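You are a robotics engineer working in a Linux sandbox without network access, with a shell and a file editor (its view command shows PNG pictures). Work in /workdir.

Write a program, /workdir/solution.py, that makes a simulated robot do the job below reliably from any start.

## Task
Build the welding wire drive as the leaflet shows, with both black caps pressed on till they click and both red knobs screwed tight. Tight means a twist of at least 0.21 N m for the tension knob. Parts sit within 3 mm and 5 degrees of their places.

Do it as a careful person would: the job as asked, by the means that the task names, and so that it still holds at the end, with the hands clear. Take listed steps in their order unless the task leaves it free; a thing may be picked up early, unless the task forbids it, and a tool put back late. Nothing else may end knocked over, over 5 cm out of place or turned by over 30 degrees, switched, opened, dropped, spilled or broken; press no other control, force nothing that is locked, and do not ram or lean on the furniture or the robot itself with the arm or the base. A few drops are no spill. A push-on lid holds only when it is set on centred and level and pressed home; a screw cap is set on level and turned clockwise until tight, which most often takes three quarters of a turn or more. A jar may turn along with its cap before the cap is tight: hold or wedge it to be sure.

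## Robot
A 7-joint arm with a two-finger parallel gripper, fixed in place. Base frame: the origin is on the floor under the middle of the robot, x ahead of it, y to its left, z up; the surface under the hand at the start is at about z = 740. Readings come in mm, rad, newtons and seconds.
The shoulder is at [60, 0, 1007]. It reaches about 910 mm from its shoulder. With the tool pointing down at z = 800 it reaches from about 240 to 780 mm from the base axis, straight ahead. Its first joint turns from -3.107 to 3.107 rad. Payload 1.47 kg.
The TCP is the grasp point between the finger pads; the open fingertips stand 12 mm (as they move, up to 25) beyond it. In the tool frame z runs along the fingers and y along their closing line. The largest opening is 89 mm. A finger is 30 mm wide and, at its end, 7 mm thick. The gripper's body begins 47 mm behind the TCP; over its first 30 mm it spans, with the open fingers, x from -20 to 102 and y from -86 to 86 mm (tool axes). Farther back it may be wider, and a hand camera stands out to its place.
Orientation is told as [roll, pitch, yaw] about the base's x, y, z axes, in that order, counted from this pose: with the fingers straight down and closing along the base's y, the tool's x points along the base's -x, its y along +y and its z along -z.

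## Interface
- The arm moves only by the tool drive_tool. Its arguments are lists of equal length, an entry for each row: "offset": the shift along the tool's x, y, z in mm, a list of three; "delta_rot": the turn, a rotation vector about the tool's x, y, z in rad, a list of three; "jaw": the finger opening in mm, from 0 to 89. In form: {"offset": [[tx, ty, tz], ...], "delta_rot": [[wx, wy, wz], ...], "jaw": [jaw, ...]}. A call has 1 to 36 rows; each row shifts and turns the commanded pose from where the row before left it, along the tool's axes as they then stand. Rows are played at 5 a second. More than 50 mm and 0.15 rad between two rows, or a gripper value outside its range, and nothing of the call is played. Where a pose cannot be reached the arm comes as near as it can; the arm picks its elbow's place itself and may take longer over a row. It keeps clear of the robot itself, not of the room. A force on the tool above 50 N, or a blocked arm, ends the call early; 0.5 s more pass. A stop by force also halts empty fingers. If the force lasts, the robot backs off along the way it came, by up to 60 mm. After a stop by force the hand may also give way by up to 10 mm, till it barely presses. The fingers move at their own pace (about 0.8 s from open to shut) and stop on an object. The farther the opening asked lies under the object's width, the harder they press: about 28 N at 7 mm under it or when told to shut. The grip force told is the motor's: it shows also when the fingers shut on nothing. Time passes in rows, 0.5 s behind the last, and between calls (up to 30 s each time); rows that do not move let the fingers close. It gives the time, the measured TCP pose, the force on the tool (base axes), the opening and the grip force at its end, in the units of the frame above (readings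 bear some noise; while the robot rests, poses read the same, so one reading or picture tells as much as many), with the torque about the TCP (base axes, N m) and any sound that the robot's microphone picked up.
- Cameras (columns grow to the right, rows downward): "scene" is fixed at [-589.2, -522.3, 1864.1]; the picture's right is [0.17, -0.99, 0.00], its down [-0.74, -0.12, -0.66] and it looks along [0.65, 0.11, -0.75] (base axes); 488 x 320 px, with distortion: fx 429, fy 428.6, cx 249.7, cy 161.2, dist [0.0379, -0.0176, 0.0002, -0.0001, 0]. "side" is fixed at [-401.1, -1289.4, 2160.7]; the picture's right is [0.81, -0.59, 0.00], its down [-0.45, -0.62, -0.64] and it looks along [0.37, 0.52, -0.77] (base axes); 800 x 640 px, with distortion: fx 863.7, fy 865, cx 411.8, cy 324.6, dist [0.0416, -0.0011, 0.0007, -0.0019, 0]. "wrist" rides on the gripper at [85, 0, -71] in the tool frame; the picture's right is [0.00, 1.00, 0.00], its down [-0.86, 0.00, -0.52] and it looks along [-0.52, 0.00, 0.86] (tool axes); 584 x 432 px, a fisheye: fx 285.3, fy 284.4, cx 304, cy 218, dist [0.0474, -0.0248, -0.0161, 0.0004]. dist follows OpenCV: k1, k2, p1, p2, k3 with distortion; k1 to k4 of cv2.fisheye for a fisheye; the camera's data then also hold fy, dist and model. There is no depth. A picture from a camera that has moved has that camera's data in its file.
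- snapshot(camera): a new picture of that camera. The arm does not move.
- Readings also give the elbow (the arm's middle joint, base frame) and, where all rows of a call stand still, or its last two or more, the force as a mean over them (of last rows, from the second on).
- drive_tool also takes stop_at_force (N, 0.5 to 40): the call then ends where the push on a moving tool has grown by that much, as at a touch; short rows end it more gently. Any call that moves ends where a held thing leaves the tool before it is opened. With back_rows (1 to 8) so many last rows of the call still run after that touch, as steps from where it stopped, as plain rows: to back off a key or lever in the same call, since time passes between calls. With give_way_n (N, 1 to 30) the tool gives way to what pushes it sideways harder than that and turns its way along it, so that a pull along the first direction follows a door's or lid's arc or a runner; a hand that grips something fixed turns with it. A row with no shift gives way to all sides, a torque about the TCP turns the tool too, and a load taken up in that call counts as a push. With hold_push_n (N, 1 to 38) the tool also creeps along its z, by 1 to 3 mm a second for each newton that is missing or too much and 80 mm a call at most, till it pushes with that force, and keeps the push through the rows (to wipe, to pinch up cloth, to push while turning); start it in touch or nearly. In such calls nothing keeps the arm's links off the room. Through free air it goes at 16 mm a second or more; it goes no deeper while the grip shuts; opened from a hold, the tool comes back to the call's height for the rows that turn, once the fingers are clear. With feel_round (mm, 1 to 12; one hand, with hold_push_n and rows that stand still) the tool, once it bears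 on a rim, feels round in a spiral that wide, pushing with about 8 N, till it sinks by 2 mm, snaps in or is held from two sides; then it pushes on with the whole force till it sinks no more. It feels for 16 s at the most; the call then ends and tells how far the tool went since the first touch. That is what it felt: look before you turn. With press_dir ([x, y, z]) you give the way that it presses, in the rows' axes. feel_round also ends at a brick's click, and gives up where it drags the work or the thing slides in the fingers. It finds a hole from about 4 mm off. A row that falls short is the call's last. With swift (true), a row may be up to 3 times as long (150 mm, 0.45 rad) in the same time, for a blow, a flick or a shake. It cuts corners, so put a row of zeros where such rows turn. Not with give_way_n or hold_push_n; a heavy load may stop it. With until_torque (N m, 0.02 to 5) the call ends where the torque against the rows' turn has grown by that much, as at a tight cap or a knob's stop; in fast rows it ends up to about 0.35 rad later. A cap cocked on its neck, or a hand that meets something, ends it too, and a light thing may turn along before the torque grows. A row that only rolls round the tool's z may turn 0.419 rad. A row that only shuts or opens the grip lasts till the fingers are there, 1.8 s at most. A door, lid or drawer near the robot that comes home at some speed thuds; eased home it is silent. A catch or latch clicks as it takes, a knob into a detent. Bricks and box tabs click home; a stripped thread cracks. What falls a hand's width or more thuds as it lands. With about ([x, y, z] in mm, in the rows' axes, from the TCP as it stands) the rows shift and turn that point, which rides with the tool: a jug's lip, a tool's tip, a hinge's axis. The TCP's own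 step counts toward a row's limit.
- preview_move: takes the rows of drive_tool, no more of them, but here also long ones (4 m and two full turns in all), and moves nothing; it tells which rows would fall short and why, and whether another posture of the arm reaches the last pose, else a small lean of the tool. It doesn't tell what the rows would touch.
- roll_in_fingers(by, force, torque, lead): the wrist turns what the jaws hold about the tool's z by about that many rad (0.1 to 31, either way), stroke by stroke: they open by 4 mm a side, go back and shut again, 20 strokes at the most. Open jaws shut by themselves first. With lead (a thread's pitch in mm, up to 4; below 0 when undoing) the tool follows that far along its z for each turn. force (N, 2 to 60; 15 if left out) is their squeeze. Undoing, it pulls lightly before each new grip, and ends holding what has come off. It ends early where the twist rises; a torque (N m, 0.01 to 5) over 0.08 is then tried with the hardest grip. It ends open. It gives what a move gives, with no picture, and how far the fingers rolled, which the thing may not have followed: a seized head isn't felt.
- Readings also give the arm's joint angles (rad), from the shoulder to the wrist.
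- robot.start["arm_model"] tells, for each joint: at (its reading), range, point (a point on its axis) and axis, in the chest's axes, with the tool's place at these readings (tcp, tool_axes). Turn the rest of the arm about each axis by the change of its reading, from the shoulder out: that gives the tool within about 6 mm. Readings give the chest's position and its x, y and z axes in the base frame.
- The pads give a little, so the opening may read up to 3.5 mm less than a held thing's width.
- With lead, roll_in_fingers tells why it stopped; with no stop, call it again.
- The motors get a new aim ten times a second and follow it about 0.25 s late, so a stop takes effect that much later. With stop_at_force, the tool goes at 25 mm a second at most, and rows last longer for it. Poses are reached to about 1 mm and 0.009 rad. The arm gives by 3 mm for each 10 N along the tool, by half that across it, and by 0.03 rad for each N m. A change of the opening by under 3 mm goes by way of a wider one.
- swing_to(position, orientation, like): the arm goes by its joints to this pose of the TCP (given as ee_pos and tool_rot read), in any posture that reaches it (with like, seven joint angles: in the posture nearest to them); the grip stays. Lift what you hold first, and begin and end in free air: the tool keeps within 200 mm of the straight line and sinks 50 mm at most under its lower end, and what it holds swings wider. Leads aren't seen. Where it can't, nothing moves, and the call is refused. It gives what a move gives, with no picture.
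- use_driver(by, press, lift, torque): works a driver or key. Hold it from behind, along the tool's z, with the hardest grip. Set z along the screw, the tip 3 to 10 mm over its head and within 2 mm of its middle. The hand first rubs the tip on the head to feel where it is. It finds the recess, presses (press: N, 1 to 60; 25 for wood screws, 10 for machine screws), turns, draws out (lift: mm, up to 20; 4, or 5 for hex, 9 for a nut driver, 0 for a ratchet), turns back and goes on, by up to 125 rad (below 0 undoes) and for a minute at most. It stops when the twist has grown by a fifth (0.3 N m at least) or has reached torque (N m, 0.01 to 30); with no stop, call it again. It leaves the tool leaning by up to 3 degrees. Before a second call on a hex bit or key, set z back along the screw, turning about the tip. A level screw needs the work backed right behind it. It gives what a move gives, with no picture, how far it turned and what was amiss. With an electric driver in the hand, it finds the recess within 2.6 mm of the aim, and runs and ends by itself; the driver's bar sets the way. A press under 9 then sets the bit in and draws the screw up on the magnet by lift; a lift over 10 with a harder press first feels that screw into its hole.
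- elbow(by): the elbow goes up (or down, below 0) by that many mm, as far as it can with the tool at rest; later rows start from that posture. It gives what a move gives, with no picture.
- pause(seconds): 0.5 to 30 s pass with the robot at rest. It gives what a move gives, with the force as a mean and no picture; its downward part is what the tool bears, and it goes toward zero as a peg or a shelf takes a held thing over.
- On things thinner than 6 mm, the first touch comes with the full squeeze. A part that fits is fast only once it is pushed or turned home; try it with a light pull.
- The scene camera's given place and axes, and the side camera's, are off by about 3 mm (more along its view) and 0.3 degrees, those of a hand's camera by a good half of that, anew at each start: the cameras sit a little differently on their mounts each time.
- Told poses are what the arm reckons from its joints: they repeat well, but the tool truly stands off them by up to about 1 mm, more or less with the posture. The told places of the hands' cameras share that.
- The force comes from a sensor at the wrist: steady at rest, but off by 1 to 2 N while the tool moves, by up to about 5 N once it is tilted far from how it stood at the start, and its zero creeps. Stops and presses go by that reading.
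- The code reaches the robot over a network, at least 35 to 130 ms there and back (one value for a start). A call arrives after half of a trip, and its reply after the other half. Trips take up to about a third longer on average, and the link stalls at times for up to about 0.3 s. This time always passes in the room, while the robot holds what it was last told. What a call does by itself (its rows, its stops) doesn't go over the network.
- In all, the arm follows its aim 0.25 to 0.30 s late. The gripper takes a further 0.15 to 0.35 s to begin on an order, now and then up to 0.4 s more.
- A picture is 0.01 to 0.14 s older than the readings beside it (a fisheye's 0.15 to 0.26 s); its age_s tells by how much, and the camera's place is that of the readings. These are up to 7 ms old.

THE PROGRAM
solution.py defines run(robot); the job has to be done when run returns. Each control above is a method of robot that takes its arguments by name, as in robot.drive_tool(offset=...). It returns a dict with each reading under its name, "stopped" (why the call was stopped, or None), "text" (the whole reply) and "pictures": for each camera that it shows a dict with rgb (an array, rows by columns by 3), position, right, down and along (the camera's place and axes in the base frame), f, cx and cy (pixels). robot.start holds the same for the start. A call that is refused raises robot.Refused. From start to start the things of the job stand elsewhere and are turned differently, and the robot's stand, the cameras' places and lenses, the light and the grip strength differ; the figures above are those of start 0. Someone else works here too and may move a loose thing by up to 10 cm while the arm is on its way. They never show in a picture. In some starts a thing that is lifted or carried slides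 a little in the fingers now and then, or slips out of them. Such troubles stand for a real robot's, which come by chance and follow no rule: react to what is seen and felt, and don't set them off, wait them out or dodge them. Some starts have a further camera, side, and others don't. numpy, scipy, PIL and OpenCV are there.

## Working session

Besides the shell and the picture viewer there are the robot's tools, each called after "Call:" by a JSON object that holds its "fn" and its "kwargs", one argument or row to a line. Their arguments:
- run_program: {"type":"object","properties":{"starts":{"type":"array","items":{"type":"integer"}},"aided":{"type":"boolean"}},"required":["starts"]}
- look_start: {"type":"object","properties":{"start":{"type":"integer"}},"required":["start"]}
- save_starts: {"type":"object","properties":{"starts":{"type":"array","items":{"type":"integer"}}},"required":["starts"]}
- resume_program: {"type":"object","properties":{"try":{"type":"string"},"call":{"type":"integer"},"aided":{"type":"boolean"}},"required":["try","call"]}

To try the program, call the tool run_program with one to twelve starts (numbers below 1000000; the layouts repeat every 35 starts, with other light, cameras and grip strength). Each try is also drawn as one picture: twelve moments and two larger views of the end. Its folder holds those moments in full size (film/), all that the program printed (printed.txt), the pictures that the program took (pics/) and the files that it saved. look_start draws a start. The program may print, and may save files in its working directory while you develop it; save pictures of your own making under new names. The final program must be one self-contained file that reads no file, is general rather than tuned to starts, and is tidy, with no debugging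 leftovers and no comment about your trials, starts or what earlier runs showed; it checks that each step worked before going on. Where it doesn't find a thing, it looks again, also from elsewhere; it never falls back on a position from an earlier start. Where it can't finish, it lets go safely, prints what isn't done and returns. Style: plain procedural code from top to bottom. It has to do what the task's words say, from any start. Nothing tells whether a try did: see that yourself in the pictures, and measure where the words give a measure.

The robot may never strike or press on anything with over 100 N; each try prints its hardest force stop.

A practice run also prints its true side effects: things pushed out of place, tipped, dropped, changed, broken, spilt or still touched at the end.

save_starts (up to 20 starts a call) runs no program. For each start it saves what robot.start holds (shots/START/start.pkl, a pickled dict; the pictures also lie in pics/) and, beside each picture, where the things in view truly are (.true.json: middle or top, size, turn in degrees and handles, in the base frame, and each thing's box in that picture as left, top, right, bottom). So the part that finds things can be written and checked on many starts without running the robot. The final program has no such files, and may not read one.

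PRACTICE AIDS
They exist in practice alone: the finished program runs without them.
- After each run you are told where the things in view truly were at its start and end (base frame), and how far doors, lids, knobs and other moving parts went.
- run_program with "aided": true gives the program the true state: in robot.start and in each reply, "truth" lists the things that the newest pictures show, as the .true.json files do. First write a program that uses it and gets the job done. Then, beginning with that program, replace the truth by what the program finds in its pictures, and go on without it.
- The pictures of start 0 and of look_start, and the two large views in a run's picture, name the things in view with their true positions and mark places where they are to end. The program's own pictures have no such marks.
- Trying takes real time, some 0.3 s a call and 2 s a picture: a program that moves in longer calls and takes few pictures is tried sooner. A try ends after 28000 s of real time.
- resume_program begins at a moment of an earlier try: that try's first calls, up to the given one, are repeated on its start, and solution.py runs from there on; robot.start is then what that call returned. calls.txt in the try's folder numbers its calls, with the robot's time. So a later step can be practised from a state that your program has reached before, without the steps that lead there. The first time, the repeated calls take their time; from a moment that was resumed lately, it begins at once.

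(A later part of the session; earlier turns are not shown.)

View /workdir/runs/003_start4/pics/000_side.png

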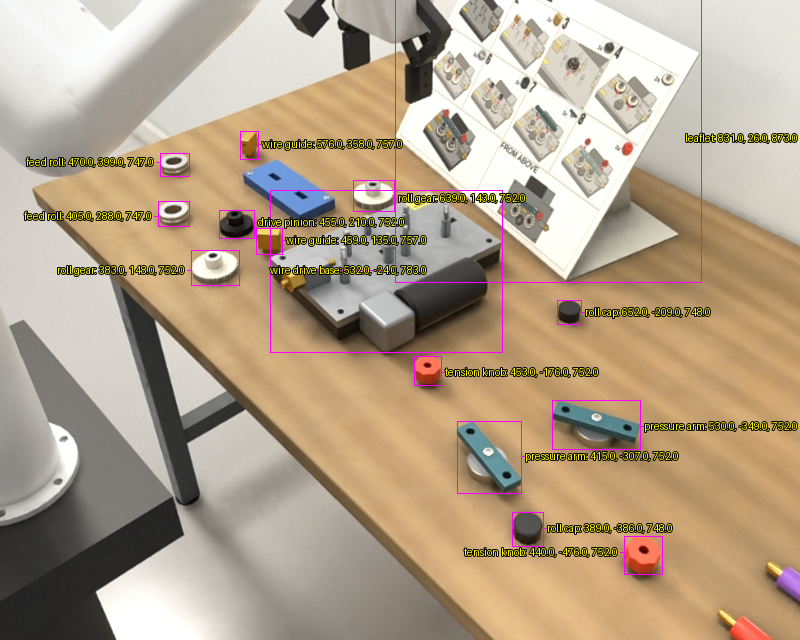

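View /workdir/shots/4/pics/000_wrist.png

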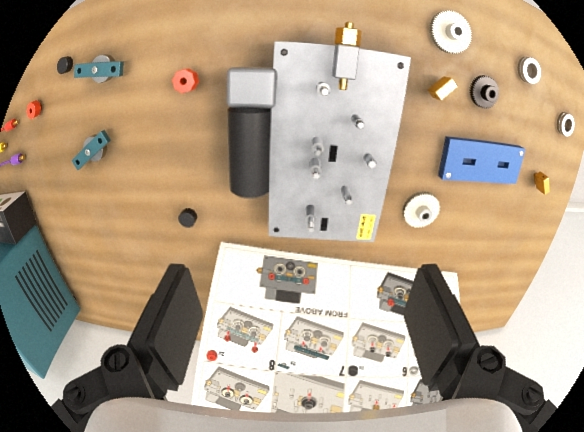

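```bash
cd /workdir; mkdir -p dev; cat > dev/lib0.py <<'EOF'
import numpy as np, cv2, pickle, time
from scipy.spatial.transform import Rotation as Rot
R0=np.diag([-1.,1.,-1.])
S={}
def rot_of(r): return Rot.from_euler('xyz',r['tool_rot']).as_matrix()@R0
def Rz(a): return Rot.from_rotvec([0,0,a]).as_matrix()
def Ry(a): return Rot.from_rotvec([0,a,0]).as_matrix()
def note(r):
    S['r']=r; S['p']=np.array(r['ee_pos'],float); S['R']=rot_of(r); return r
def move(robot,p,R=None,jaw=None,step=40,astep=0.13,tail=0,**kw):
    p=np.array(p,float); R=S['R'] if R is None else R
    if jaw is not None: S['jaw']=jaw
    p0,Ra=S['p'],S['R']
    w=Rot.from_matrix(Ra.T@R).as_rotvec()
    n=int(max(1,np.ceil(np.linalg.norm(p-p0)/step),np.ceil(np.linalg.norm(w)/astep)))
    off=[];dr=[];Rc=Ra
    for i in range(n):
        off.append((Rc.T@(p-p0)/n).tolist()); dr.append((w/n).tolist()); Rc=Rc@Rot.from_rotvec(w/n).as_matrix()
    off+=[[0,0,0]]*tail; dr+=[[0,0,0]]*tail
    return note(robot.drive_tool(offset=off,delta_rot=dr,jaw=[S['jaw']]*len(off),**kw))
def swing(robot,p,R,**kw):
    return note(robot.swing_to(position=[float(x) for x in p],orientation=Rot.from_matrix(R@R0).as_euler('xyz').tolist(),**kw))
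EOF
cat > dev/t1.py <<'EOF'
def run(robot):
    note(robot.start); S['jaw']=89
    print(robot.start['truth'])
    A=Rz(np.radians(-10))
    t=np.radians(27)
    up=A@np.array([np.sin(t),0,np.cos(t)]); n=A@np.array([-np.cos(t),0,np.sin(t)]); left=A@np.array([0,1.,0])
    b=np.array([831,26,740.])+A@np.array([-96,0,0])
    R=A@Ry(-np.radians(32))@R0
    first=True
    for h,ls in((215,(150,50,-50,-150)),(130,(-150,-50,50,150)),(90,(100,-100))):
        for l in ls:
            c=b+up*h+left*l+n*175
            p=c-R@np.array([85,0,-71.])
            t0=time.time()
            r=move(robot,p,R)
            print(p,r['ee_pos'],r['stopped'],list(r['pictures']),time.time()-t0)
            if first: print(r['text'],r.keys())
            s=robot.snapshot(camera='wrist')
            if first: print(s['text'],s.keys())
            first=False
EOF
cat dev/lib0.py dev/t1.py > solution.py
```

```text
(no output)
```

Call:
{"fn": "run_program", "kwargs": {
  "starts": [4],
  "aided": true
}}

```text
start 4: the program ran to its end; ended at 19 s after 20 calls; force stops 0; side effects: none; picture: runs/004_start4/film.png
truly, at the start (base frame, mm): wire drive base middle [532.0, -24.0, 783.0], turned 176.0 degrees; drive pinion middle [455.0, 210.0, 752.0], turned -96.0 degrees; wire guide middle [576.0, 358.0, 757.0], turned 31.0 degrees; roll gear middle [639.0, 143.0, 752.0], turned 125.0 degrees; feed roll middle [470.0, 399.0, 747.0], turned -81.0 degrees; pressure arm middle [415.0, -307.0, 752.0], turned -101.0 degrees; wire guide middle [459.0, 135.0, 757.0], turned 134.0 degrees; roll gear middle [383.0, 148.0, 752.0], turned 176.0 degrees; feed roll middle [405.0, 288.0, 747.0], turned 176.0 degrees; pressure arm middle [530.0, -349.0, 752.0], turned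 -64.0 degrees; roll cap middle [389.0, -386.0, 748.0], turned -86.0 degrees; tension knob middle [453.0, -176.0, 752.0], turned -125.0 degrees; roll cap middle [652.0, -209.0, 748.0], turned 61.0 degrees; tension knob middle [440.0, -476.0, 752.0], turned 9.0 degrees; leaflet middle [831.0, 26.0, 873.0], turned -100.0 degrees
truly, at the end (base frame, mm): wire drive base middle [532.0, -24.0, 783.0], turned 176.0 degrees; drive pinion middle [455.0, 210.0, 752.0], turned -96.0 degrees; wire guide middle [576.0, 358.0, 757.0], turned 31.0 degrees; roll gear middle [639.0, 143.0, 752.0], turned 125.0 degrees; feed roll middle [470.0, 399.0, 747.0], turned -81.0 degrees; pressure arm middle [415.0, -307.0, 752.0], turned -101.0 degrees; wire guide middle [459.0, 135.0, 757.0], turned 134.0 degrees; roll gear middle [383.0, 148.0, 752.0], turned 176.0 degrees; feed roll middle [405.0, 288.0, 747.0], turned 176.0 degrees; pressure arm middle [530.0, -349.0, 752.0], turned -64.0 degrees; roll cap middle [389.0, -386.0, 748.0], turned -86.0 degrees; tension knob middle [453.0, -176.0, 752.0], turned -125.0 degrees; roll cap middle [652.0, -209.0, 748.0], turned 61.0 degrees; tension knob middle [440.0, -476.0, 752.0], turned 9.0 degrees; leaflet middle [831.0, 26.0, 873.0], turned -100.0 degrees
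e': 'pressure arm', 'centre': [530.0, -349.0, 752.0], 'size': [86.0, 40.0, 25.0], 'yaw': -64.0, 'tilt': 0, 'foot_top_z': [740.0, 765.0]}, {'name': 'roll cap', 'centre': [389.0, -386.0, 748.0], 'size': [27.0, 27.0, 16.0], 'yaw': -86.0, 'tilt': 0, 'foot_top_z': [740.0, 756.0]}, {'name': 'tension knob', 'centre': [453.0, -176.0, 752.0], 'size': [30.0, 30.0, 24.0], 'yaw': -125.0, 'tilt': 0, 'foot_top_z': [740.0, 764.0]}, {'name': 'roll cap', 'centre': [652.0, -209.0, 748.0], 'size': [27.0, 27.0, 16.0], 'yaw': 61.0, 'tilt': 0, 'foot_top_z': [740.0, 756.0]}, {'name': 'tension knob', 'centre': [440.0, -476.0, 752.0], 'size': [30.0, 30.0, 24.0], 'yaw': 9.0, 'tilt': 0, 'foot_top_z': [740.0, 764.0]}, {'name': 'leaflet', 'centre': [831.0, 26.0, 873.0], 'size': [420.0, 193.0, 265.0], 'yaw': -100.0, 'tilt': 0, 'foot_top_z': [740.0, 1005.0]}]
[813.11512183 181.46757835 995.84646279] [812.8, 180.1, 996.7] None [] 0.871863842010498
time: 2.6
ee_pos: [812.8, 180.1, 996.7]
tool_rot: [0.003, -0.552, -0.176]
contact_force: [0.7, -0.6, 0.1]
ft_torque: [0.05, 0.06, 0.02]
grip_width: 88.9
gripper_force: 0.0
joint angles: [2.953, -0.976, -2.117, 1.002, -1.211, 1.136, -2.241]
elbow: [322.0, -4.0, 1148.0]
joints allow a turn about the tool's z of: [5.236, -0.698]
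chest position: [-0.0, -0.2, 1007.0]
chest axes: [[1.0, 0.0001, 0.0], [-0.0001, 1.0, 0.0001], [0.0, -0.0001, 1.0]] dict_keys(['stopped', 'text', 'time', 'ee_pos', 'tool_rot', 'contact_force', 'ft_torque', 'grip_width', 'gripper_force', 'joint angles', 'elbow', "joints allow a turn about the tool's z of", 'chest position', 'chest axes', 'truth', 'pictures'])
taken dict_keys(['stopped', 'text', 'taken', 'truth', 'pictures'])
[795.75030406  82.98680305 995.84646279] [796.1, 83.9, 995.0] None [] 0.7554490566253662
[778.38548629 -15.49397225 995.84646279] [778.0, -15.2, 995.8] None [] 0.48279690742492676
[ 761.02066853 -113.97474755  995.84646279] [761.9, -114.7, 995.5] None [] 0.5052320957183838
[ 723.01773259 -107.2738046   920.11090823] [723.3, -107.4, 921.2] None [] 0.6339714527130127
[740.38255036  -8.7930293  920.11090823] [739.6, -9.5, 919.3] None [] 0.7206685543060303
[757.74736812  89.687746   920.11090823] [757.7, 90.0, 919.4] None [] 0.5499348640441895
[775.11218589 188.1685213  920.11090823] [775.0, 188.3, 919.6] None [] 0.5597574710845947
[748.54604245 142.08151857 884.47064726] [748.4, 142.1, 886.0] None [] 0.4509103298187256
[713.81640692 -54.88003203 884.47064726] [714.2, -53.7, 883.2] None [] 0.785128116607666
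```

```bash
cd /workdir; ls runs/004_start4 runs/004_start4/*; cat runs/004_start4/calls.txt | cut -c1-200 | head -5; cat runs/004_start4/pics/002*.json
```

```text
runs/004_start4/calls.txt
runs/004_start4/film.png
runs/004_start4/printed.txt
runs/004_start4/solution.py

runs/004_start4:
calls.txt
film
film.png
pics
printed.txt
solution.py

runs/004_start4/film:
00_0s.png
01_0s.png
02_6s.png
03_6s.png
04_6s.png
05_12s.png
06_12s.png
07_19s.png
08_19s.png
09_19s.png
10_19s.png
11_19s.png

runs/004_start4/pics:
000_scene.json
000_scene.png
000_side.json
000_side.png
000_wrist.json
000_wrist.png
002_wrist.json
002_wrist.png
004_wrist.json
004_wrist.png
007_wrist.json
007_wrist.png
009_wrist.json
009_wrist.png
011_wrist.json
011_wrist.png
014_wrist.json
014_wrist.png
016_wrist.json
016_wrist.png
018_wrist.json
018_wrist.png
020_wrist.json
020_wrist.png
023_wrist.json
023_wrist.png
1 2.6 s drive_tool
2 2.7 s snapshot
3 4.8 s drive_tool
4 4.8 s snapshot
5 6.2 s drive_tool
{"position": [703.7, 199.9, 1010.4], "right": [0.172, 0.9851, 0.0016], "down": [0.449, -0.0799, 0.89], "along": [0.8768, -0.1524, -0.4561], "f": 285.3, "cx": 304.0, "cy": 218.0, "fy": 284.4, "dist": [0.0474, -0.0248, -0.0161, 0.0004], "model": "fisheye", "age_s": 0.248}
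```

View /workdir/runs/004_start4/film.png

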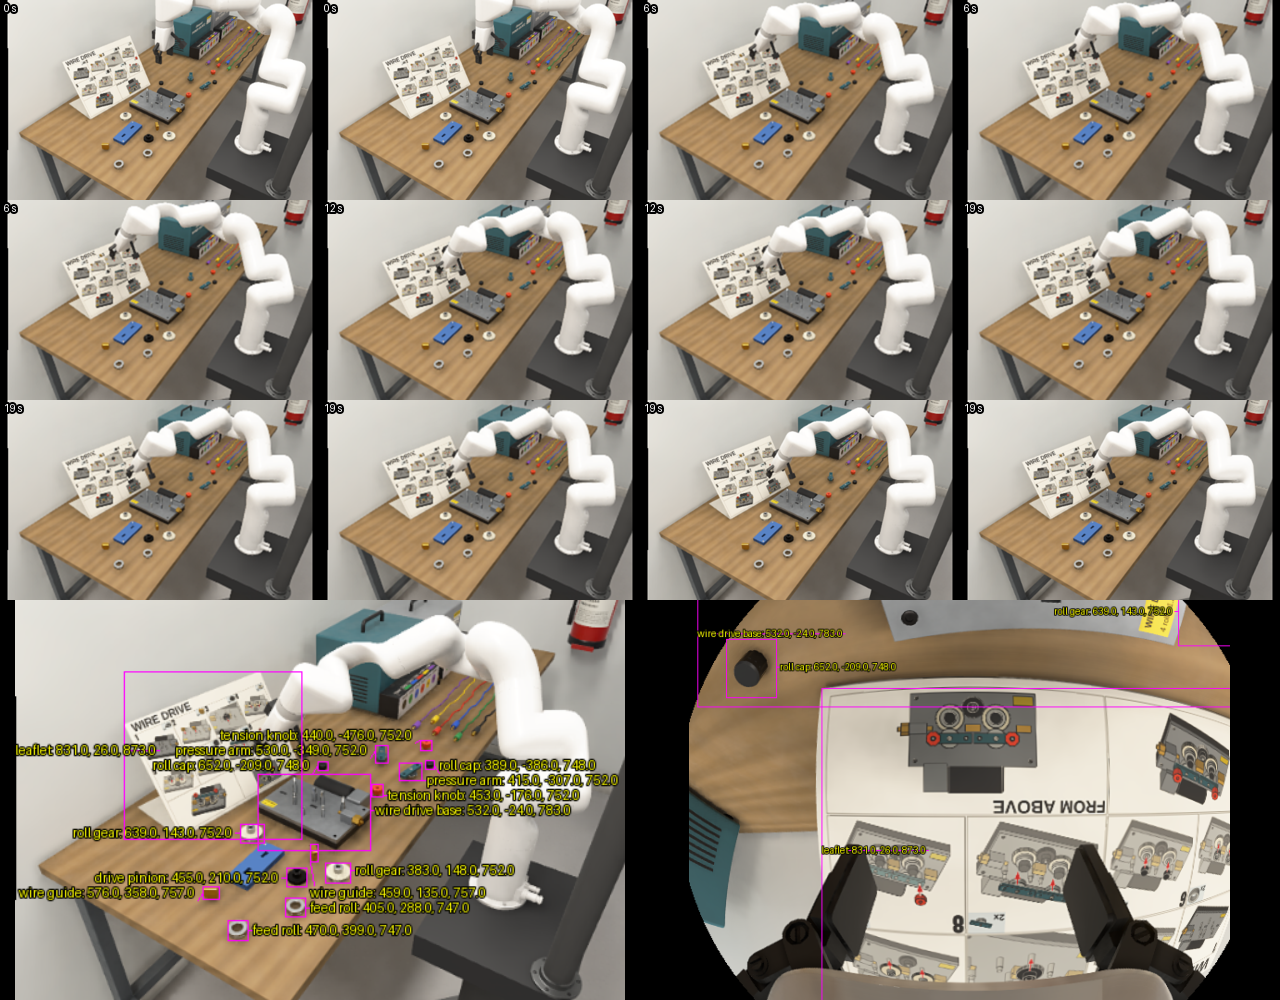

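```bash
cd /workdir; python3 -c "
import cv2,glob,numpy as np
fs=sorted(glob.glob('runs/004_start4/pics/*wrist.png'))[1:]
ims=[cv2.resize(cv2.imread(f)[118:318,194:414][::-1,::-1],None,fx=3.5,fy=3.5,interpolation=cv2.INTER_CUBIC) for f in fs]
cv2.imwrite('v/a.png',np.vstack([np.hstack(ims[0:2]),np.hstack(ims[2:4])]))
cv2.imwrite('v/b.png',np.vstack([np.hstack([ims[7],ims[6]]),np.hstack([ims[5],ims[4]])]))
ims=[cv2.resize(cv2.imread(f)[70:270,194:414][::-1,::-1],None,fx=3.5,fy=3.5,interpolation=cv2.INTER_CUBIC) for f in fs]
cv2.imwrite('v/c.png',np.hstack(ims[8:10]))
"
```

```text
(no output)
```

View /workdir/v/a.png

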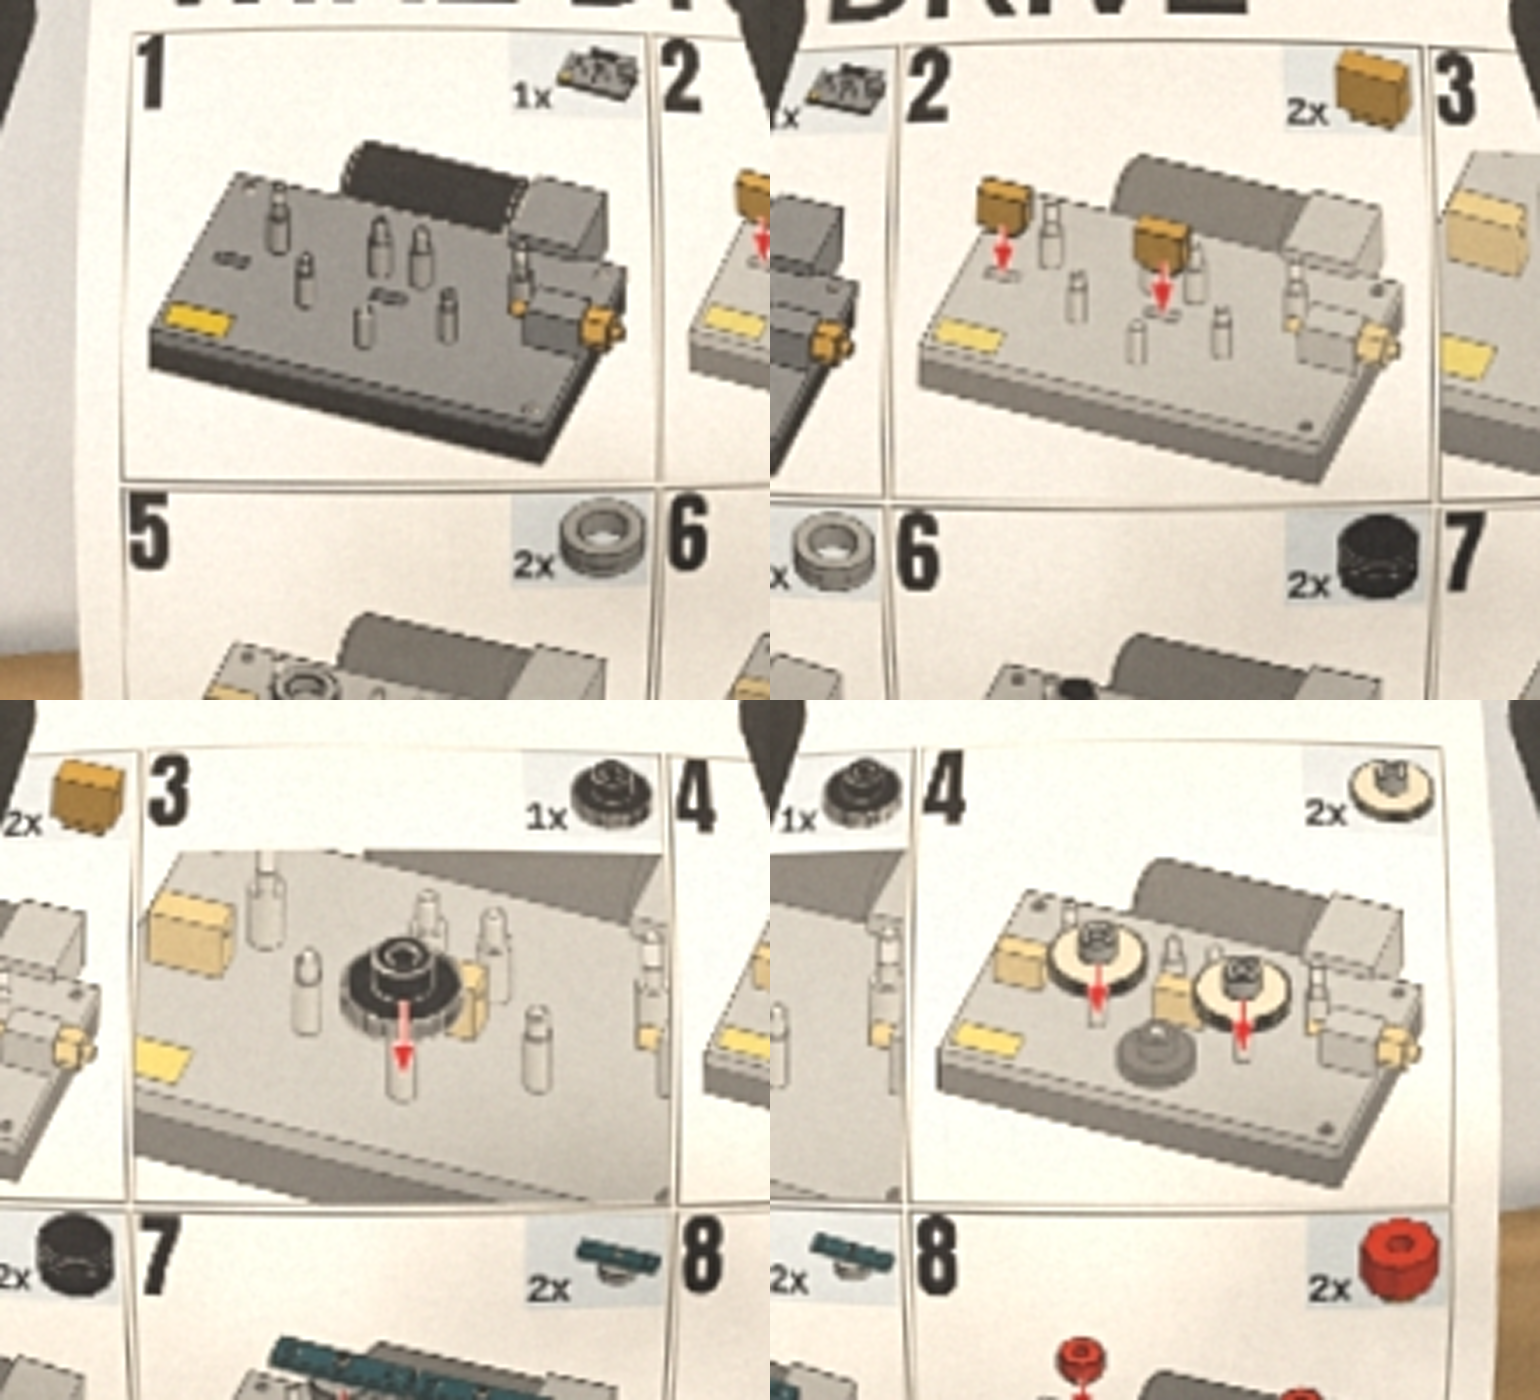

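View /workdir/v/b.png

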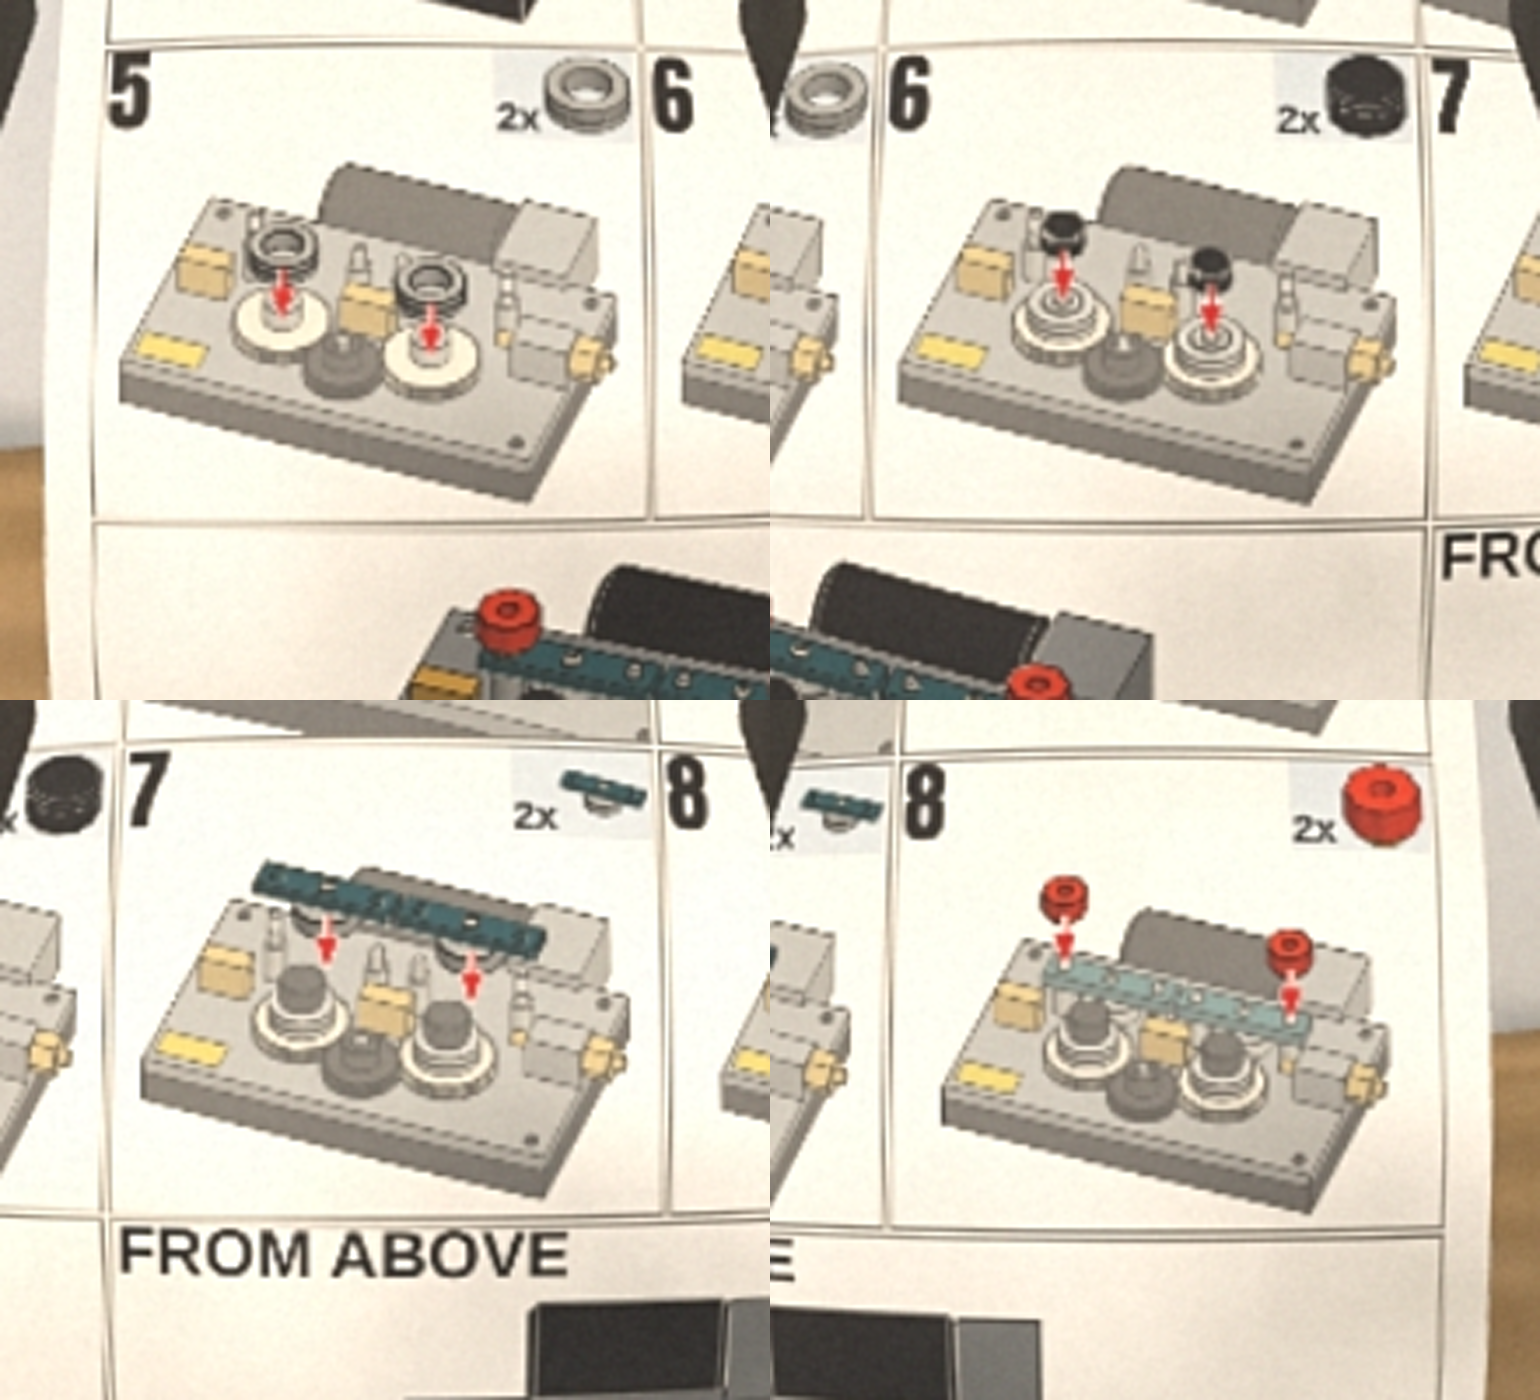

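View /workdir/v/c.png

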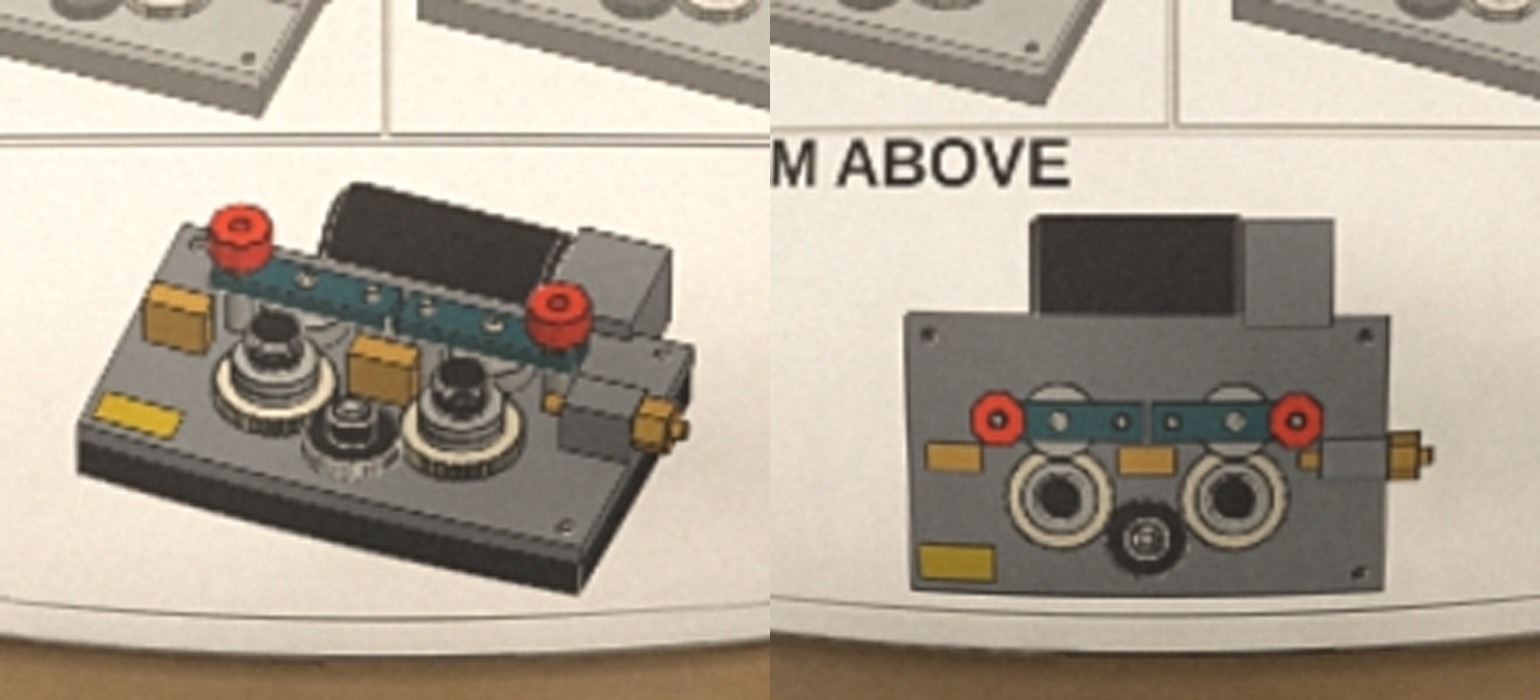

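```bash
cd /workdir; cat > dev/a.py <<'EOF'
exec(open('dev/lib0.py').read())
ims=[]
for s in range(35):
    d=pickle.load(open(f'shots/{s}/start.pkl','rb'))
    w=d['pictures']['wrist'];R=rot_of(d)
    C=np.stack([w['right'],w['down'],w['along']],1)
    print(s,(R.T@(w['position']-d['ee_pos'])).round(1),np.degrees(Rot.from_matrix(R.T@C).as_euler('xyz')).round(2),w['f'],w['fy'],w['cx'],w['cy'],w['dist'],d['joint angles'])
    ims.append(w['rgb'][:,:,::-1])
cv2.imwrite('v/a.png',np.vstack([np.hstack(ims[r*3:r*3+3]) for r in range(3)]))
EOF
python3 dev/a.py
cat > dev/t1.py <<'EOF'
def run(robot):
    note(robot.start); S['jaw']=89
    T=robot.start['truth']
    log=[]
    def shot(tag):
        note(robot.pause(seconds=0.5))
        s=robot.snapshot(camera='wrist')
        log.append((tag,{k:v for k,v in S['r'].items()},s['pictures']['wrist']))
        print(tag,S['r']['ee_pos'],S['r']['joint angles'],S['r']['contact_force'])
    def view(c,yaw,tilt,d,tag):
        R=Rz(np.radians(yaw))@Ry(-np.radians(tilt))@R0
        p=np.array(c)-R@(np.array([85,0,-71.])+d*np.array([-0.518,0,0.8555]))
        r=move(robot,p,R); 
        if r['stopped']: print(r['text'])
        shot(tag)
    B=np.array([532,0,775.])
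    for yaw in (0,-60,-120,-180,-240):
        view(B,yaw,0,230,'base')
    for yaw in (-270,-180,-90,0):
        view(B,yaw,-25,200,'basetop')
    for yaw in (-90,-270):
        for x in (-70,0,70):
            view(B+[x,0,35],yaw,0,130,'baseclose')
    view(B,-120,0,250,'base')
    view(B,0,0,250,'base')
    for i in (1,2,7,4,5,10,13):
        t=T[i]
        c=np.array(t['centre'])
        y=np.degrees(np.arctan2(c[1],c[0]))
        if i==2: y=-59
        if i==5: y=-11
        view(c,y,0,230,t['name'])
        view(c,y,-28,150,t['name'])
        view(c,y,0,125,t['name'])
        view(c+[0,0,35],y,30,140,t['name'])
        view(c,y,0,230,t['name'])
    pickle.dump(log,open('log.pkl','wb'))
EOF
cat dev/lib0.py dev/t1.py > solution.py
```

```text
0 [ 85.    1.1 -70.2] [-3.119e+01 -1.000e-02  9.003e+01] 285.3 284.4 304.0 218.0 [ 0.0474 -0.0248 -0.0161  0.0004] [-0.77, -0.243, 0.264, 2.124, 0.066, 1.253, 2.608]
1 [ 86.7   0.5 -70.3] [-3.106e+01  1.000e-02  9.003e+01] 285.3 284.4 304.0 218.0 [ 0.0474 -0.0248 -0.0161  0.0004] [-0.721, -0.278, 0.436, 2.149, 0.124, 1.246, 2.801]
2 [ 85.2  -1.5 -70.2] [-3.119e+01 -8.000e-02  8.992e+01] 285.3 284.4 304.0 218.0 [ 0.0474 -0.0248 -0.0161  0.0004] [-1.108, -0.215, 0.0, 2.039, 0.002, 1.319, 2.033]
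3 [ 83.9   0.7 -70.5] [-3.108e+01  3.000e-02  9.008e+01] 285.3 284.4 304.0 218.0 [ 0.0474 -0.0248 -0.0161  0.0004] [0.857, -0.305, -0.202, 1.974, -0.061, 1.468, -2.473]
4 [ 86.2  -0.1 -70.6] [-31.05   0.    90.03] 285.3 284.4 304.0 218.0 [ 0.0474 -0.0248 -0.0161  0.0004] [1.623, -0.665, -1.321, 1.869, -0.644, 1.487, -2.712]
5 [ 84.    1.  -70.5] [-3.103e+01  8.000e-02  9.010e+01] 285.3 284.4 304.0 218.0 [ 0.0474 -0.0248 -0.0161  0.0004] [0.939, -0.321, -0.66, 2.159, -0.208, 1.244, -2.77]
6 [ 86.1  -0.  -70.7] [-3.118e+01 -8.000e-02  9.009e+01] 285.3 284.4 304.0 218.0 [ 0.0474 -0.0248 -0.0161  0.0004] [-0.606, -0.093, 0.194, 2.07, 0.019, 1.162, 2.721]
7 [ 86.6  -0.3 -70.1] [-31.2   -0.    89.97] 285.3 284.4 304.0 218.0 [ 0.0474 -0.0248 -0.0161  0.0004] [-1.288, 0.04, 0.531, 1.709, -0.021, 1.398, 2.388]
8 [ 84.   -0.7 -70.2] [-3.107e+01 -4.000e-02  9.015e+01] 285.3 284.4 304.0 218.0 [ 0.0474 -0.0248 -0.0161  0.0004] [0.691, 0.033, 0.04, 1.848, -0.002, 1.26, -2.409]
9 [ 86.1  -1.3 -70.3] [-3.108e+01  1.000e-02  8.993e+01] 285.3 284.4 304.0 218.0 [ 0.0474 -0.0248 -0.0161  0.0004] [1.44, -0.159, 0.016, 1.885, 0.0, 1.419, -1.686]
10 [ 84.3   1.1 -70.5] [-3.106e+01  7.000e-02  9.003e+01] 285.3 284.4 304.0 218.0 [ 0.0474 -0.0248 -0.0161  0.0004] [-0.812, -0.197, 0.325, 2.129, 0.068, 1.201, 2.625]
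11 [ 83.9   0.5 -70.5] [-3.111e+01  1.000e-02  9.005e+01] 285.3 284.4 304.0 218.0 [ 0.0474 -0.0248 -0.0161  0.0004] [1.557, -0.096, 0.014, 1.77, 0.002, 1.47, -1.573]
12 [ 83.9  -0.4 -70.8] [-31.08  -0.1   90.05] 285.3 284.4 304.0 218.0 [ 0.0474 -0.0248 -0.0161  0.0004] [1.454, -0.829, -0.834, 2.157, -0.578, 1.607, -2.353]
13 [ 83.3   0.  -70.2] [-31.11  -0.11  90.02] 285.3 284.4 304.0 218.0 [ 0.0474 -0.0248 -0.0161  0.0004] [-0.853, -0.124, -0.009, 1.888, -0.002, 1.377, 2.281]
14 [ 85.9  -1.1 -70.3] [-3.127e+01 -4.000e-02  8.995e+01] 285.3 284.4 304.0 218.0 [ 0.0474 -0.0248 -0.0161  0.0004] [1.223, -0.73, -0.649, 2.194, -0.414, 1.569, -2.433]
15 [ 84.8   1.4 -70.4] [-3.111e+01  1.000e-02  9.003e+01] 285.3 284.4 304.0 218.0 [ 0.0474 -0.0248 -0.0161  0.0004] [-0.695, 0.03, -0.056, 1.78, 0.002, 1.332, 2.391]
16 [ 86.3  -0.3 -70.4] [-3.113e+01  5.000e-02  9.008e+01] 285.3 284.4 304.0 218.0 [ 0.0474 -0.0248 -0.0161  0.0004] [0.592, -0.031, 0.009, 1.738, 0.0, 1.435, -2.539]
17 [ 86.    1.5 -70.4] [-3.111e+01 -6.000e-02  8.995e+01] 285.3 284.4 304.0 218.0 [ 0.0474 -0.0248 -0.0161  0.0004] [0.974, -0.304, 0.012, 1.984, 0.003, 1.461, -2.155]
18 [ 86.3   0.5 -70.4] [-3.111e+01 -8.000e-02  9.008e+01] 285.3 284.4 304.0 218.0 [ 0.0474 -0.0248 -0.0161  0.0004] [0.719, -0.052, 0.003, 1.845, -0.002, 1.347, -2.421]
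19 [ 85.2  -1.2 -70.3] [-3.116e+01  6.000e-02  8.999e+01] 285.3 284.4 304.0 218.0 [ 0.0474 -0.0248 -0.0161  0.0004] [1.543, -0.639, -1.038, 2.023, -0.543, 1.491, -2.491]
20 [ 85.4   0.8 -70.4] [-3.121e+01  6.000e-02  8.999e+01] 285.3 284.4 304.0 218.0 [ 0.0474 -0.0248 -0.0161  0.0004] [1.18, 0.016, 0.026, 1.742, 0.0, 1.382, -1.936]
21 [ 84.4   1.4 -70.1] [-3.113e+01  4.000e-02  9.006e+01] 285.3 284.4 304.0 218.0 [ 0.0474 -0.0248 -0.0161  0.0004] [1.63, -0.553, -1.232, 2.032, -0.534, 1.346, -2.559]
22 [ 84.1   1.1 -70.4] [-3.113e+01 -7.000e-02  9.000e+01] 285.3 284.4 304.0 218.0 [ 0.0474 -0.0248 -0.0161  0.0004] [1.19, -0.592, -0.548, 2.114, -0.295, 1.55, -2.416]
23 [ 85.   -1.2 -70. ] [-3.113e+01  8.000e-02  9.002e+01] 285.3 284.4 304.0 218.0 [ 0.0474 -0.0248 -0.0161  0.0004] [-0.806, -0.103, -0.005, 1.785, 0.0, 1.459, 2.33]
24 [ 84.9  -1.8 -70.5] [-3.127e+01 -1.000e-02  9.002e+01] 285.3 284.4 304.0 218.0 [ 0.0474 -0.0248 -0.0161  0.0004] [-0.749, -0.353, 0.024, 2.302, 0.012, 1.19, 2.412]
25 [ 86.1  -1.1 -70.4] [-3.117e+01  3.000e-02  9.003e+01] 285.3 284.4 304.0 218.0 [ 0.0474 -0.0248 -0.0161  0.0004] [0.981, -0.318, -0.658, 2.159, -0.202, 1.243, -2.728]
26 [ 85.7  -1.5 -70.5] [-3.111e+01  3.000e-02  9.007e+01] 285.3 284.4 304.0 218.0 [ 0.0474 -0.0248 -0.0161  0.0004] [-1.894, -1.244, 0.77, 2.117, 0.81, 2.0, 1.958]
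27 [ 85.8  -1.6 -69.9] [-3.122e+01  6.000e-02  9.010e+01] 285.3 284.4 304.0 218.0 [ 0.0474 -0.0248 -0.0161  0.0004] [1.276, -0.524, -0.637, 2.101, -0.302, 1.478, -2.407]
28 [ 85.5   1.1 -70.7] [-3.115e+01  4.000e-02  9.006e+01] 285.3 284.4 304.0 218.0 [ 0.0474 -0.0248 -0.0161  0.0004] [0.756, -0.209, -0.049, 1.897, -0.01, 1.457, -2.435]
29 [ 86.3  -0.8 -70.4] [-31.21   0.09  89.96] 285.3 284.4 304.0 218.0 [ 0.0474 -0.0248 -0.0161  0.0004] [-1.117, -0.225, -0.017, 2.154, -0.003, 1.213, 2.009]
30 [ 86.    0.5 -70.3] [-3.116e+01 -8.000e-02  8.993e+01] 285.3 284.4 304.0 218.0 [ 0.0474 -0.0248 -0.0161  0.0004] [-0.864, -0.255, -0.007, 2.183, -0.002, 1.215, 2.271]
31 [ 84.6  -1.4 -70.3] [-3.112e+01 -2.000e-02  9.001e+01] 285.3 284.4 304.0 218.0 [ 0.0474 -0.0248 -0.0161  0.0004] [1.649, -0.044, 0.012, 1.834, 0.0, 1.351, -1.48]
32 [ 86.4   0.7 -70.2] [-3.115e+01  5.000e-02  9.013e+01] 285.3 284.4 304.0 218.0 [ 0.0474 -0.0248 -0.0161  0.0004] [0.719, 0.014, 0.012, 1.731, 0.0, 1.398, -2.41]
33 [ 84.4  -0.8 -70.4] [-3.114e+01 -7.000e-02  8.996e+01] 285.3 284.4 304.0 218.0 [ 0.0474 -0.0248 -0.0161  0.0004] [0.593, 0.038, 0.082, 1.923, -0.003, 1.182, -2.466]
34 [ 83.7  -0.8 -70.4] [-3.111e+01 -2.000e-02  9.009e+01] 285.3 284.4 304.0 218.0 [ 0.0474 -0.0248 -0.0161  0.0004] [-1.662, 0.08, -0.005, 1.56, 0.0, 1.501, 1.477]
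```

Call:
{"fn": "run_program", "kwargs": {
  "starts": [4],
  "aided": true
}}

```text
start 4: the program ran to its end; ended at 166 s after 156 calls; force stops 0; side effects: none; picture: runs/005_start4/film.png
truly, at the start (base frame, mm): wire drive base middle [532.0, -24.0, 783.0], turned 176.0 degrees; drive pinion middle [455.0, 210.0, 752.0], turned -96.0 degrees; wire guide middle [576.0, 358.0, 757.0], turned 31.0 degrees; roll gear middle [639.0, 143.0, 752.0], turned 125.0 degrees; feed roll middle [470.0, 399.0, 747.0], turned -81.0 degrees; pressure arm middle [415.0, -307.0, 752.0], turned -101.0 degrees; wire guide middle [459.0, 135.0, 757.0], turned 134.0 degrees; roll gear middle [383.0, 148.0, 752.0], turned 176.0 degrees; feed roll middle [405.0, 288.0, 747.0], turned 176.0 degrees; pressure arm middle [530.0, -349.0, 752.0], turned -64.0 degrees; roll cap middle [389.0, -386.0, 748.0], turned -86.0 degrees; tension knob middle [453.0, -176.0, 752.0], turned -125.0 degrees; roll cap middle [652.0, -209.0, 748.0], turned 61.0 degrees; tension knob middle [440.0, -476.0, 752.0], turned 9.0 degrees; leaflet middle [831.0, 26.0, 873.0], turned -100.0 degrees
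truly, at the end (base frame, mm): wire drive base middle [532.0, -24.0, 783.0], turned 176.0 degrees; drive pinion middle [455.0, 210.0, 752.0], turned -96.0 degrees; wire guide middle [576.0, 358.0, 757.0], turned 31.0 degrees; roll gear middle [639.0, 143.0, 752.0], turned 125.0 degrees; feed roll middle [470.0, 399.0, 747.0], turned -81.0 degrees; pressure arm middle [415.0, -307.0, 752.0], turned -101.0 degrees; wire guide middle [459.0, 135.0, 757.0], turned 134.0 degrees; roll gear middle [383.0, 148.0, 752.0], turned 176.0 degrees; feed roll middle [405.0, 288.0, 747.0], turned 176.0 degrees; pressure arm middle [530.0, -349.0, 752.0], turned -64.0 degrees; roll cap middle [389.0, -386.0, 748.0], turned -86.0 degrees; tension knob middle [453.0, -176.0, 752.0], turned -125.0 degrees; roll cap middle [652.0, -209.0, 748.0], turned 61.0 degrees; tension knob middle [440.0, -476.0, 752.0], turned 9.0 degrees; red plug middle [448.0, -583.0, 749.0], turned 0.0 degrees; green plug middle [376.0, -583.0, 749.0], turned 0.0 degrees
 0.1]
roll gear [413.5, 159.7, 799.3] [2.409, -1.635, -1.454, 1.939, -1.196, 2.023, -2.196] [-0.3, 0.3, 0.5]
roll gear [402.4, 154.8, 787.7] [2.051, -1.658, -1.466, 2.456, -1.543, 1.707, -2.147] [0.0, 0.3, 0.1]
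roll gear [370.1, 143.0, 835.3] [1.548, -1.676, -1.471, 2.974, -1.937, 1.408, -2.117] [0.4, -0.2, -0.1]
roll gear [351.0, 135.9, 877.8] [1.941, -1.527, -1.18, 2.566, -1.22, 1.747, -2.107] [0.1, 0.3, 0.0]
feed roll [443.2, 376.9, 872.8] [2.84, -1.368, -1.433, 1.805, -1.344, 1.653, -2.32] [-0.2, 0.2, 0.3]
feed roll [463.8, 393.9, 841.9] [3.058, -1.381, -1.539, 1.464, -1.264, 1.768, -2.442] [0.0, 0.3, 0.0]
feed roll [485.3, 413.3, 783.7] [2.988, -1.457, -1.614, 1.599, -1.454, 1.52, -2.405] [0.1, 0.1, 0.0]
feed roll [459.7, 389.5, 830.1] [2.588, -1.421, -1.58, 2.208, -1.904, 1.192, -2.091] [0.4, 0.0, -0.2]
feed roll [443.9, 376.4, 872.6] [2.831, -1.323, -1.464, 1.805, -1.306, 1.609, -2.332] [0.1, -0.1, 0.1]
pressure arm [381.1, -300.1, 877.4] [1.112, -1.607, -1.239, 2.166, -1.414, 1.868, -2.796] [-0.1, 0.4, 0.3]
pressure arm [447.6, -312.7, 799.9] [1.693, -1.492, -1.534, 1.492, -1.361, 2.08, -2.862] [-0.2, 0.5, 0.2]
pressure arm [435.8, -311.2, 786.6] [1.237, -1.642, -1.464, 2.054, -1.59, 1.703, -2.808] [-0.1, 0.1, 0.1]
pressure arm [401.3, -304.7, 836.1] [0.696, -1.674, -1.531, 2.496, -1.728, 1.169, -2.878] [0.5, -0.4, -0.4]
pressure arm [381.6, -300.3, 877.5] [1.037, -1.361, -1.342, 2.175, -1.267, 1.634, -2.843] [0.1, 0.1, 0.0]
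roll cap [364.7, -362.2, 874.3] [1.002, -1.321, -1.4, 2.059, -1.271, 1.599, -2.417] [0.1, 0.0, 0.1]
roll cap [412.3, -409.3, 795.6] [1.637, -1.379, -1.738, 1.183, -1.119, 1.932, -2.676] [0.1, 0.6, 0.2]
roll cap [403.4, -400.7, 783.6] [1.171, -1.386, -1.63, 1.894, -1.414, 1.463, -2.45] [0.3, 0.0, 0.1]
roll cap [379.6, -376.7, 831.4] [0.728, -1.415, -1.566, 2.433, -1.878, 1.107, -2.222] [0.1, -0.4, -0.2]
roll cap [364.6, -361.5, 873.9] [0.986, -1.264, -1.428, 2.068, -1.234, 1.541, -2.433] [0.1, 0.2, -0.1]
tension knob [416.3, -450.5, 877.6] [1.269, -1.243, -1.559, 1.634, -1.243, 1.567, -2.557] [0.1, 0.2, -0.2]
tension knob [451.2, -488.1, 818.3] [2.084, -1.415, -1.883, 0.361, -1.182, 1.976, -3.019] [0.0, 0.3, 0.0]
tension knob [454.0, -491.2, 787.9] [1.443, -1.504, -1.574, 1.405, -1.504, 1.576, -2.606] [0.1, 0.0, -0.1]
tension knob [430.8, -466.1, 835.4] [0.983, -1.534, -1.548, 2.072, -1.897, 1.194, -2.334] [0.3, -0.4, -0.4]
tension knob [416.5, -450.9, 878.2] [1.278, -1.37, -1.449, 1.627, -1.365, 1.679, -2.534] [-0.1, 0.1, 0.2]
```

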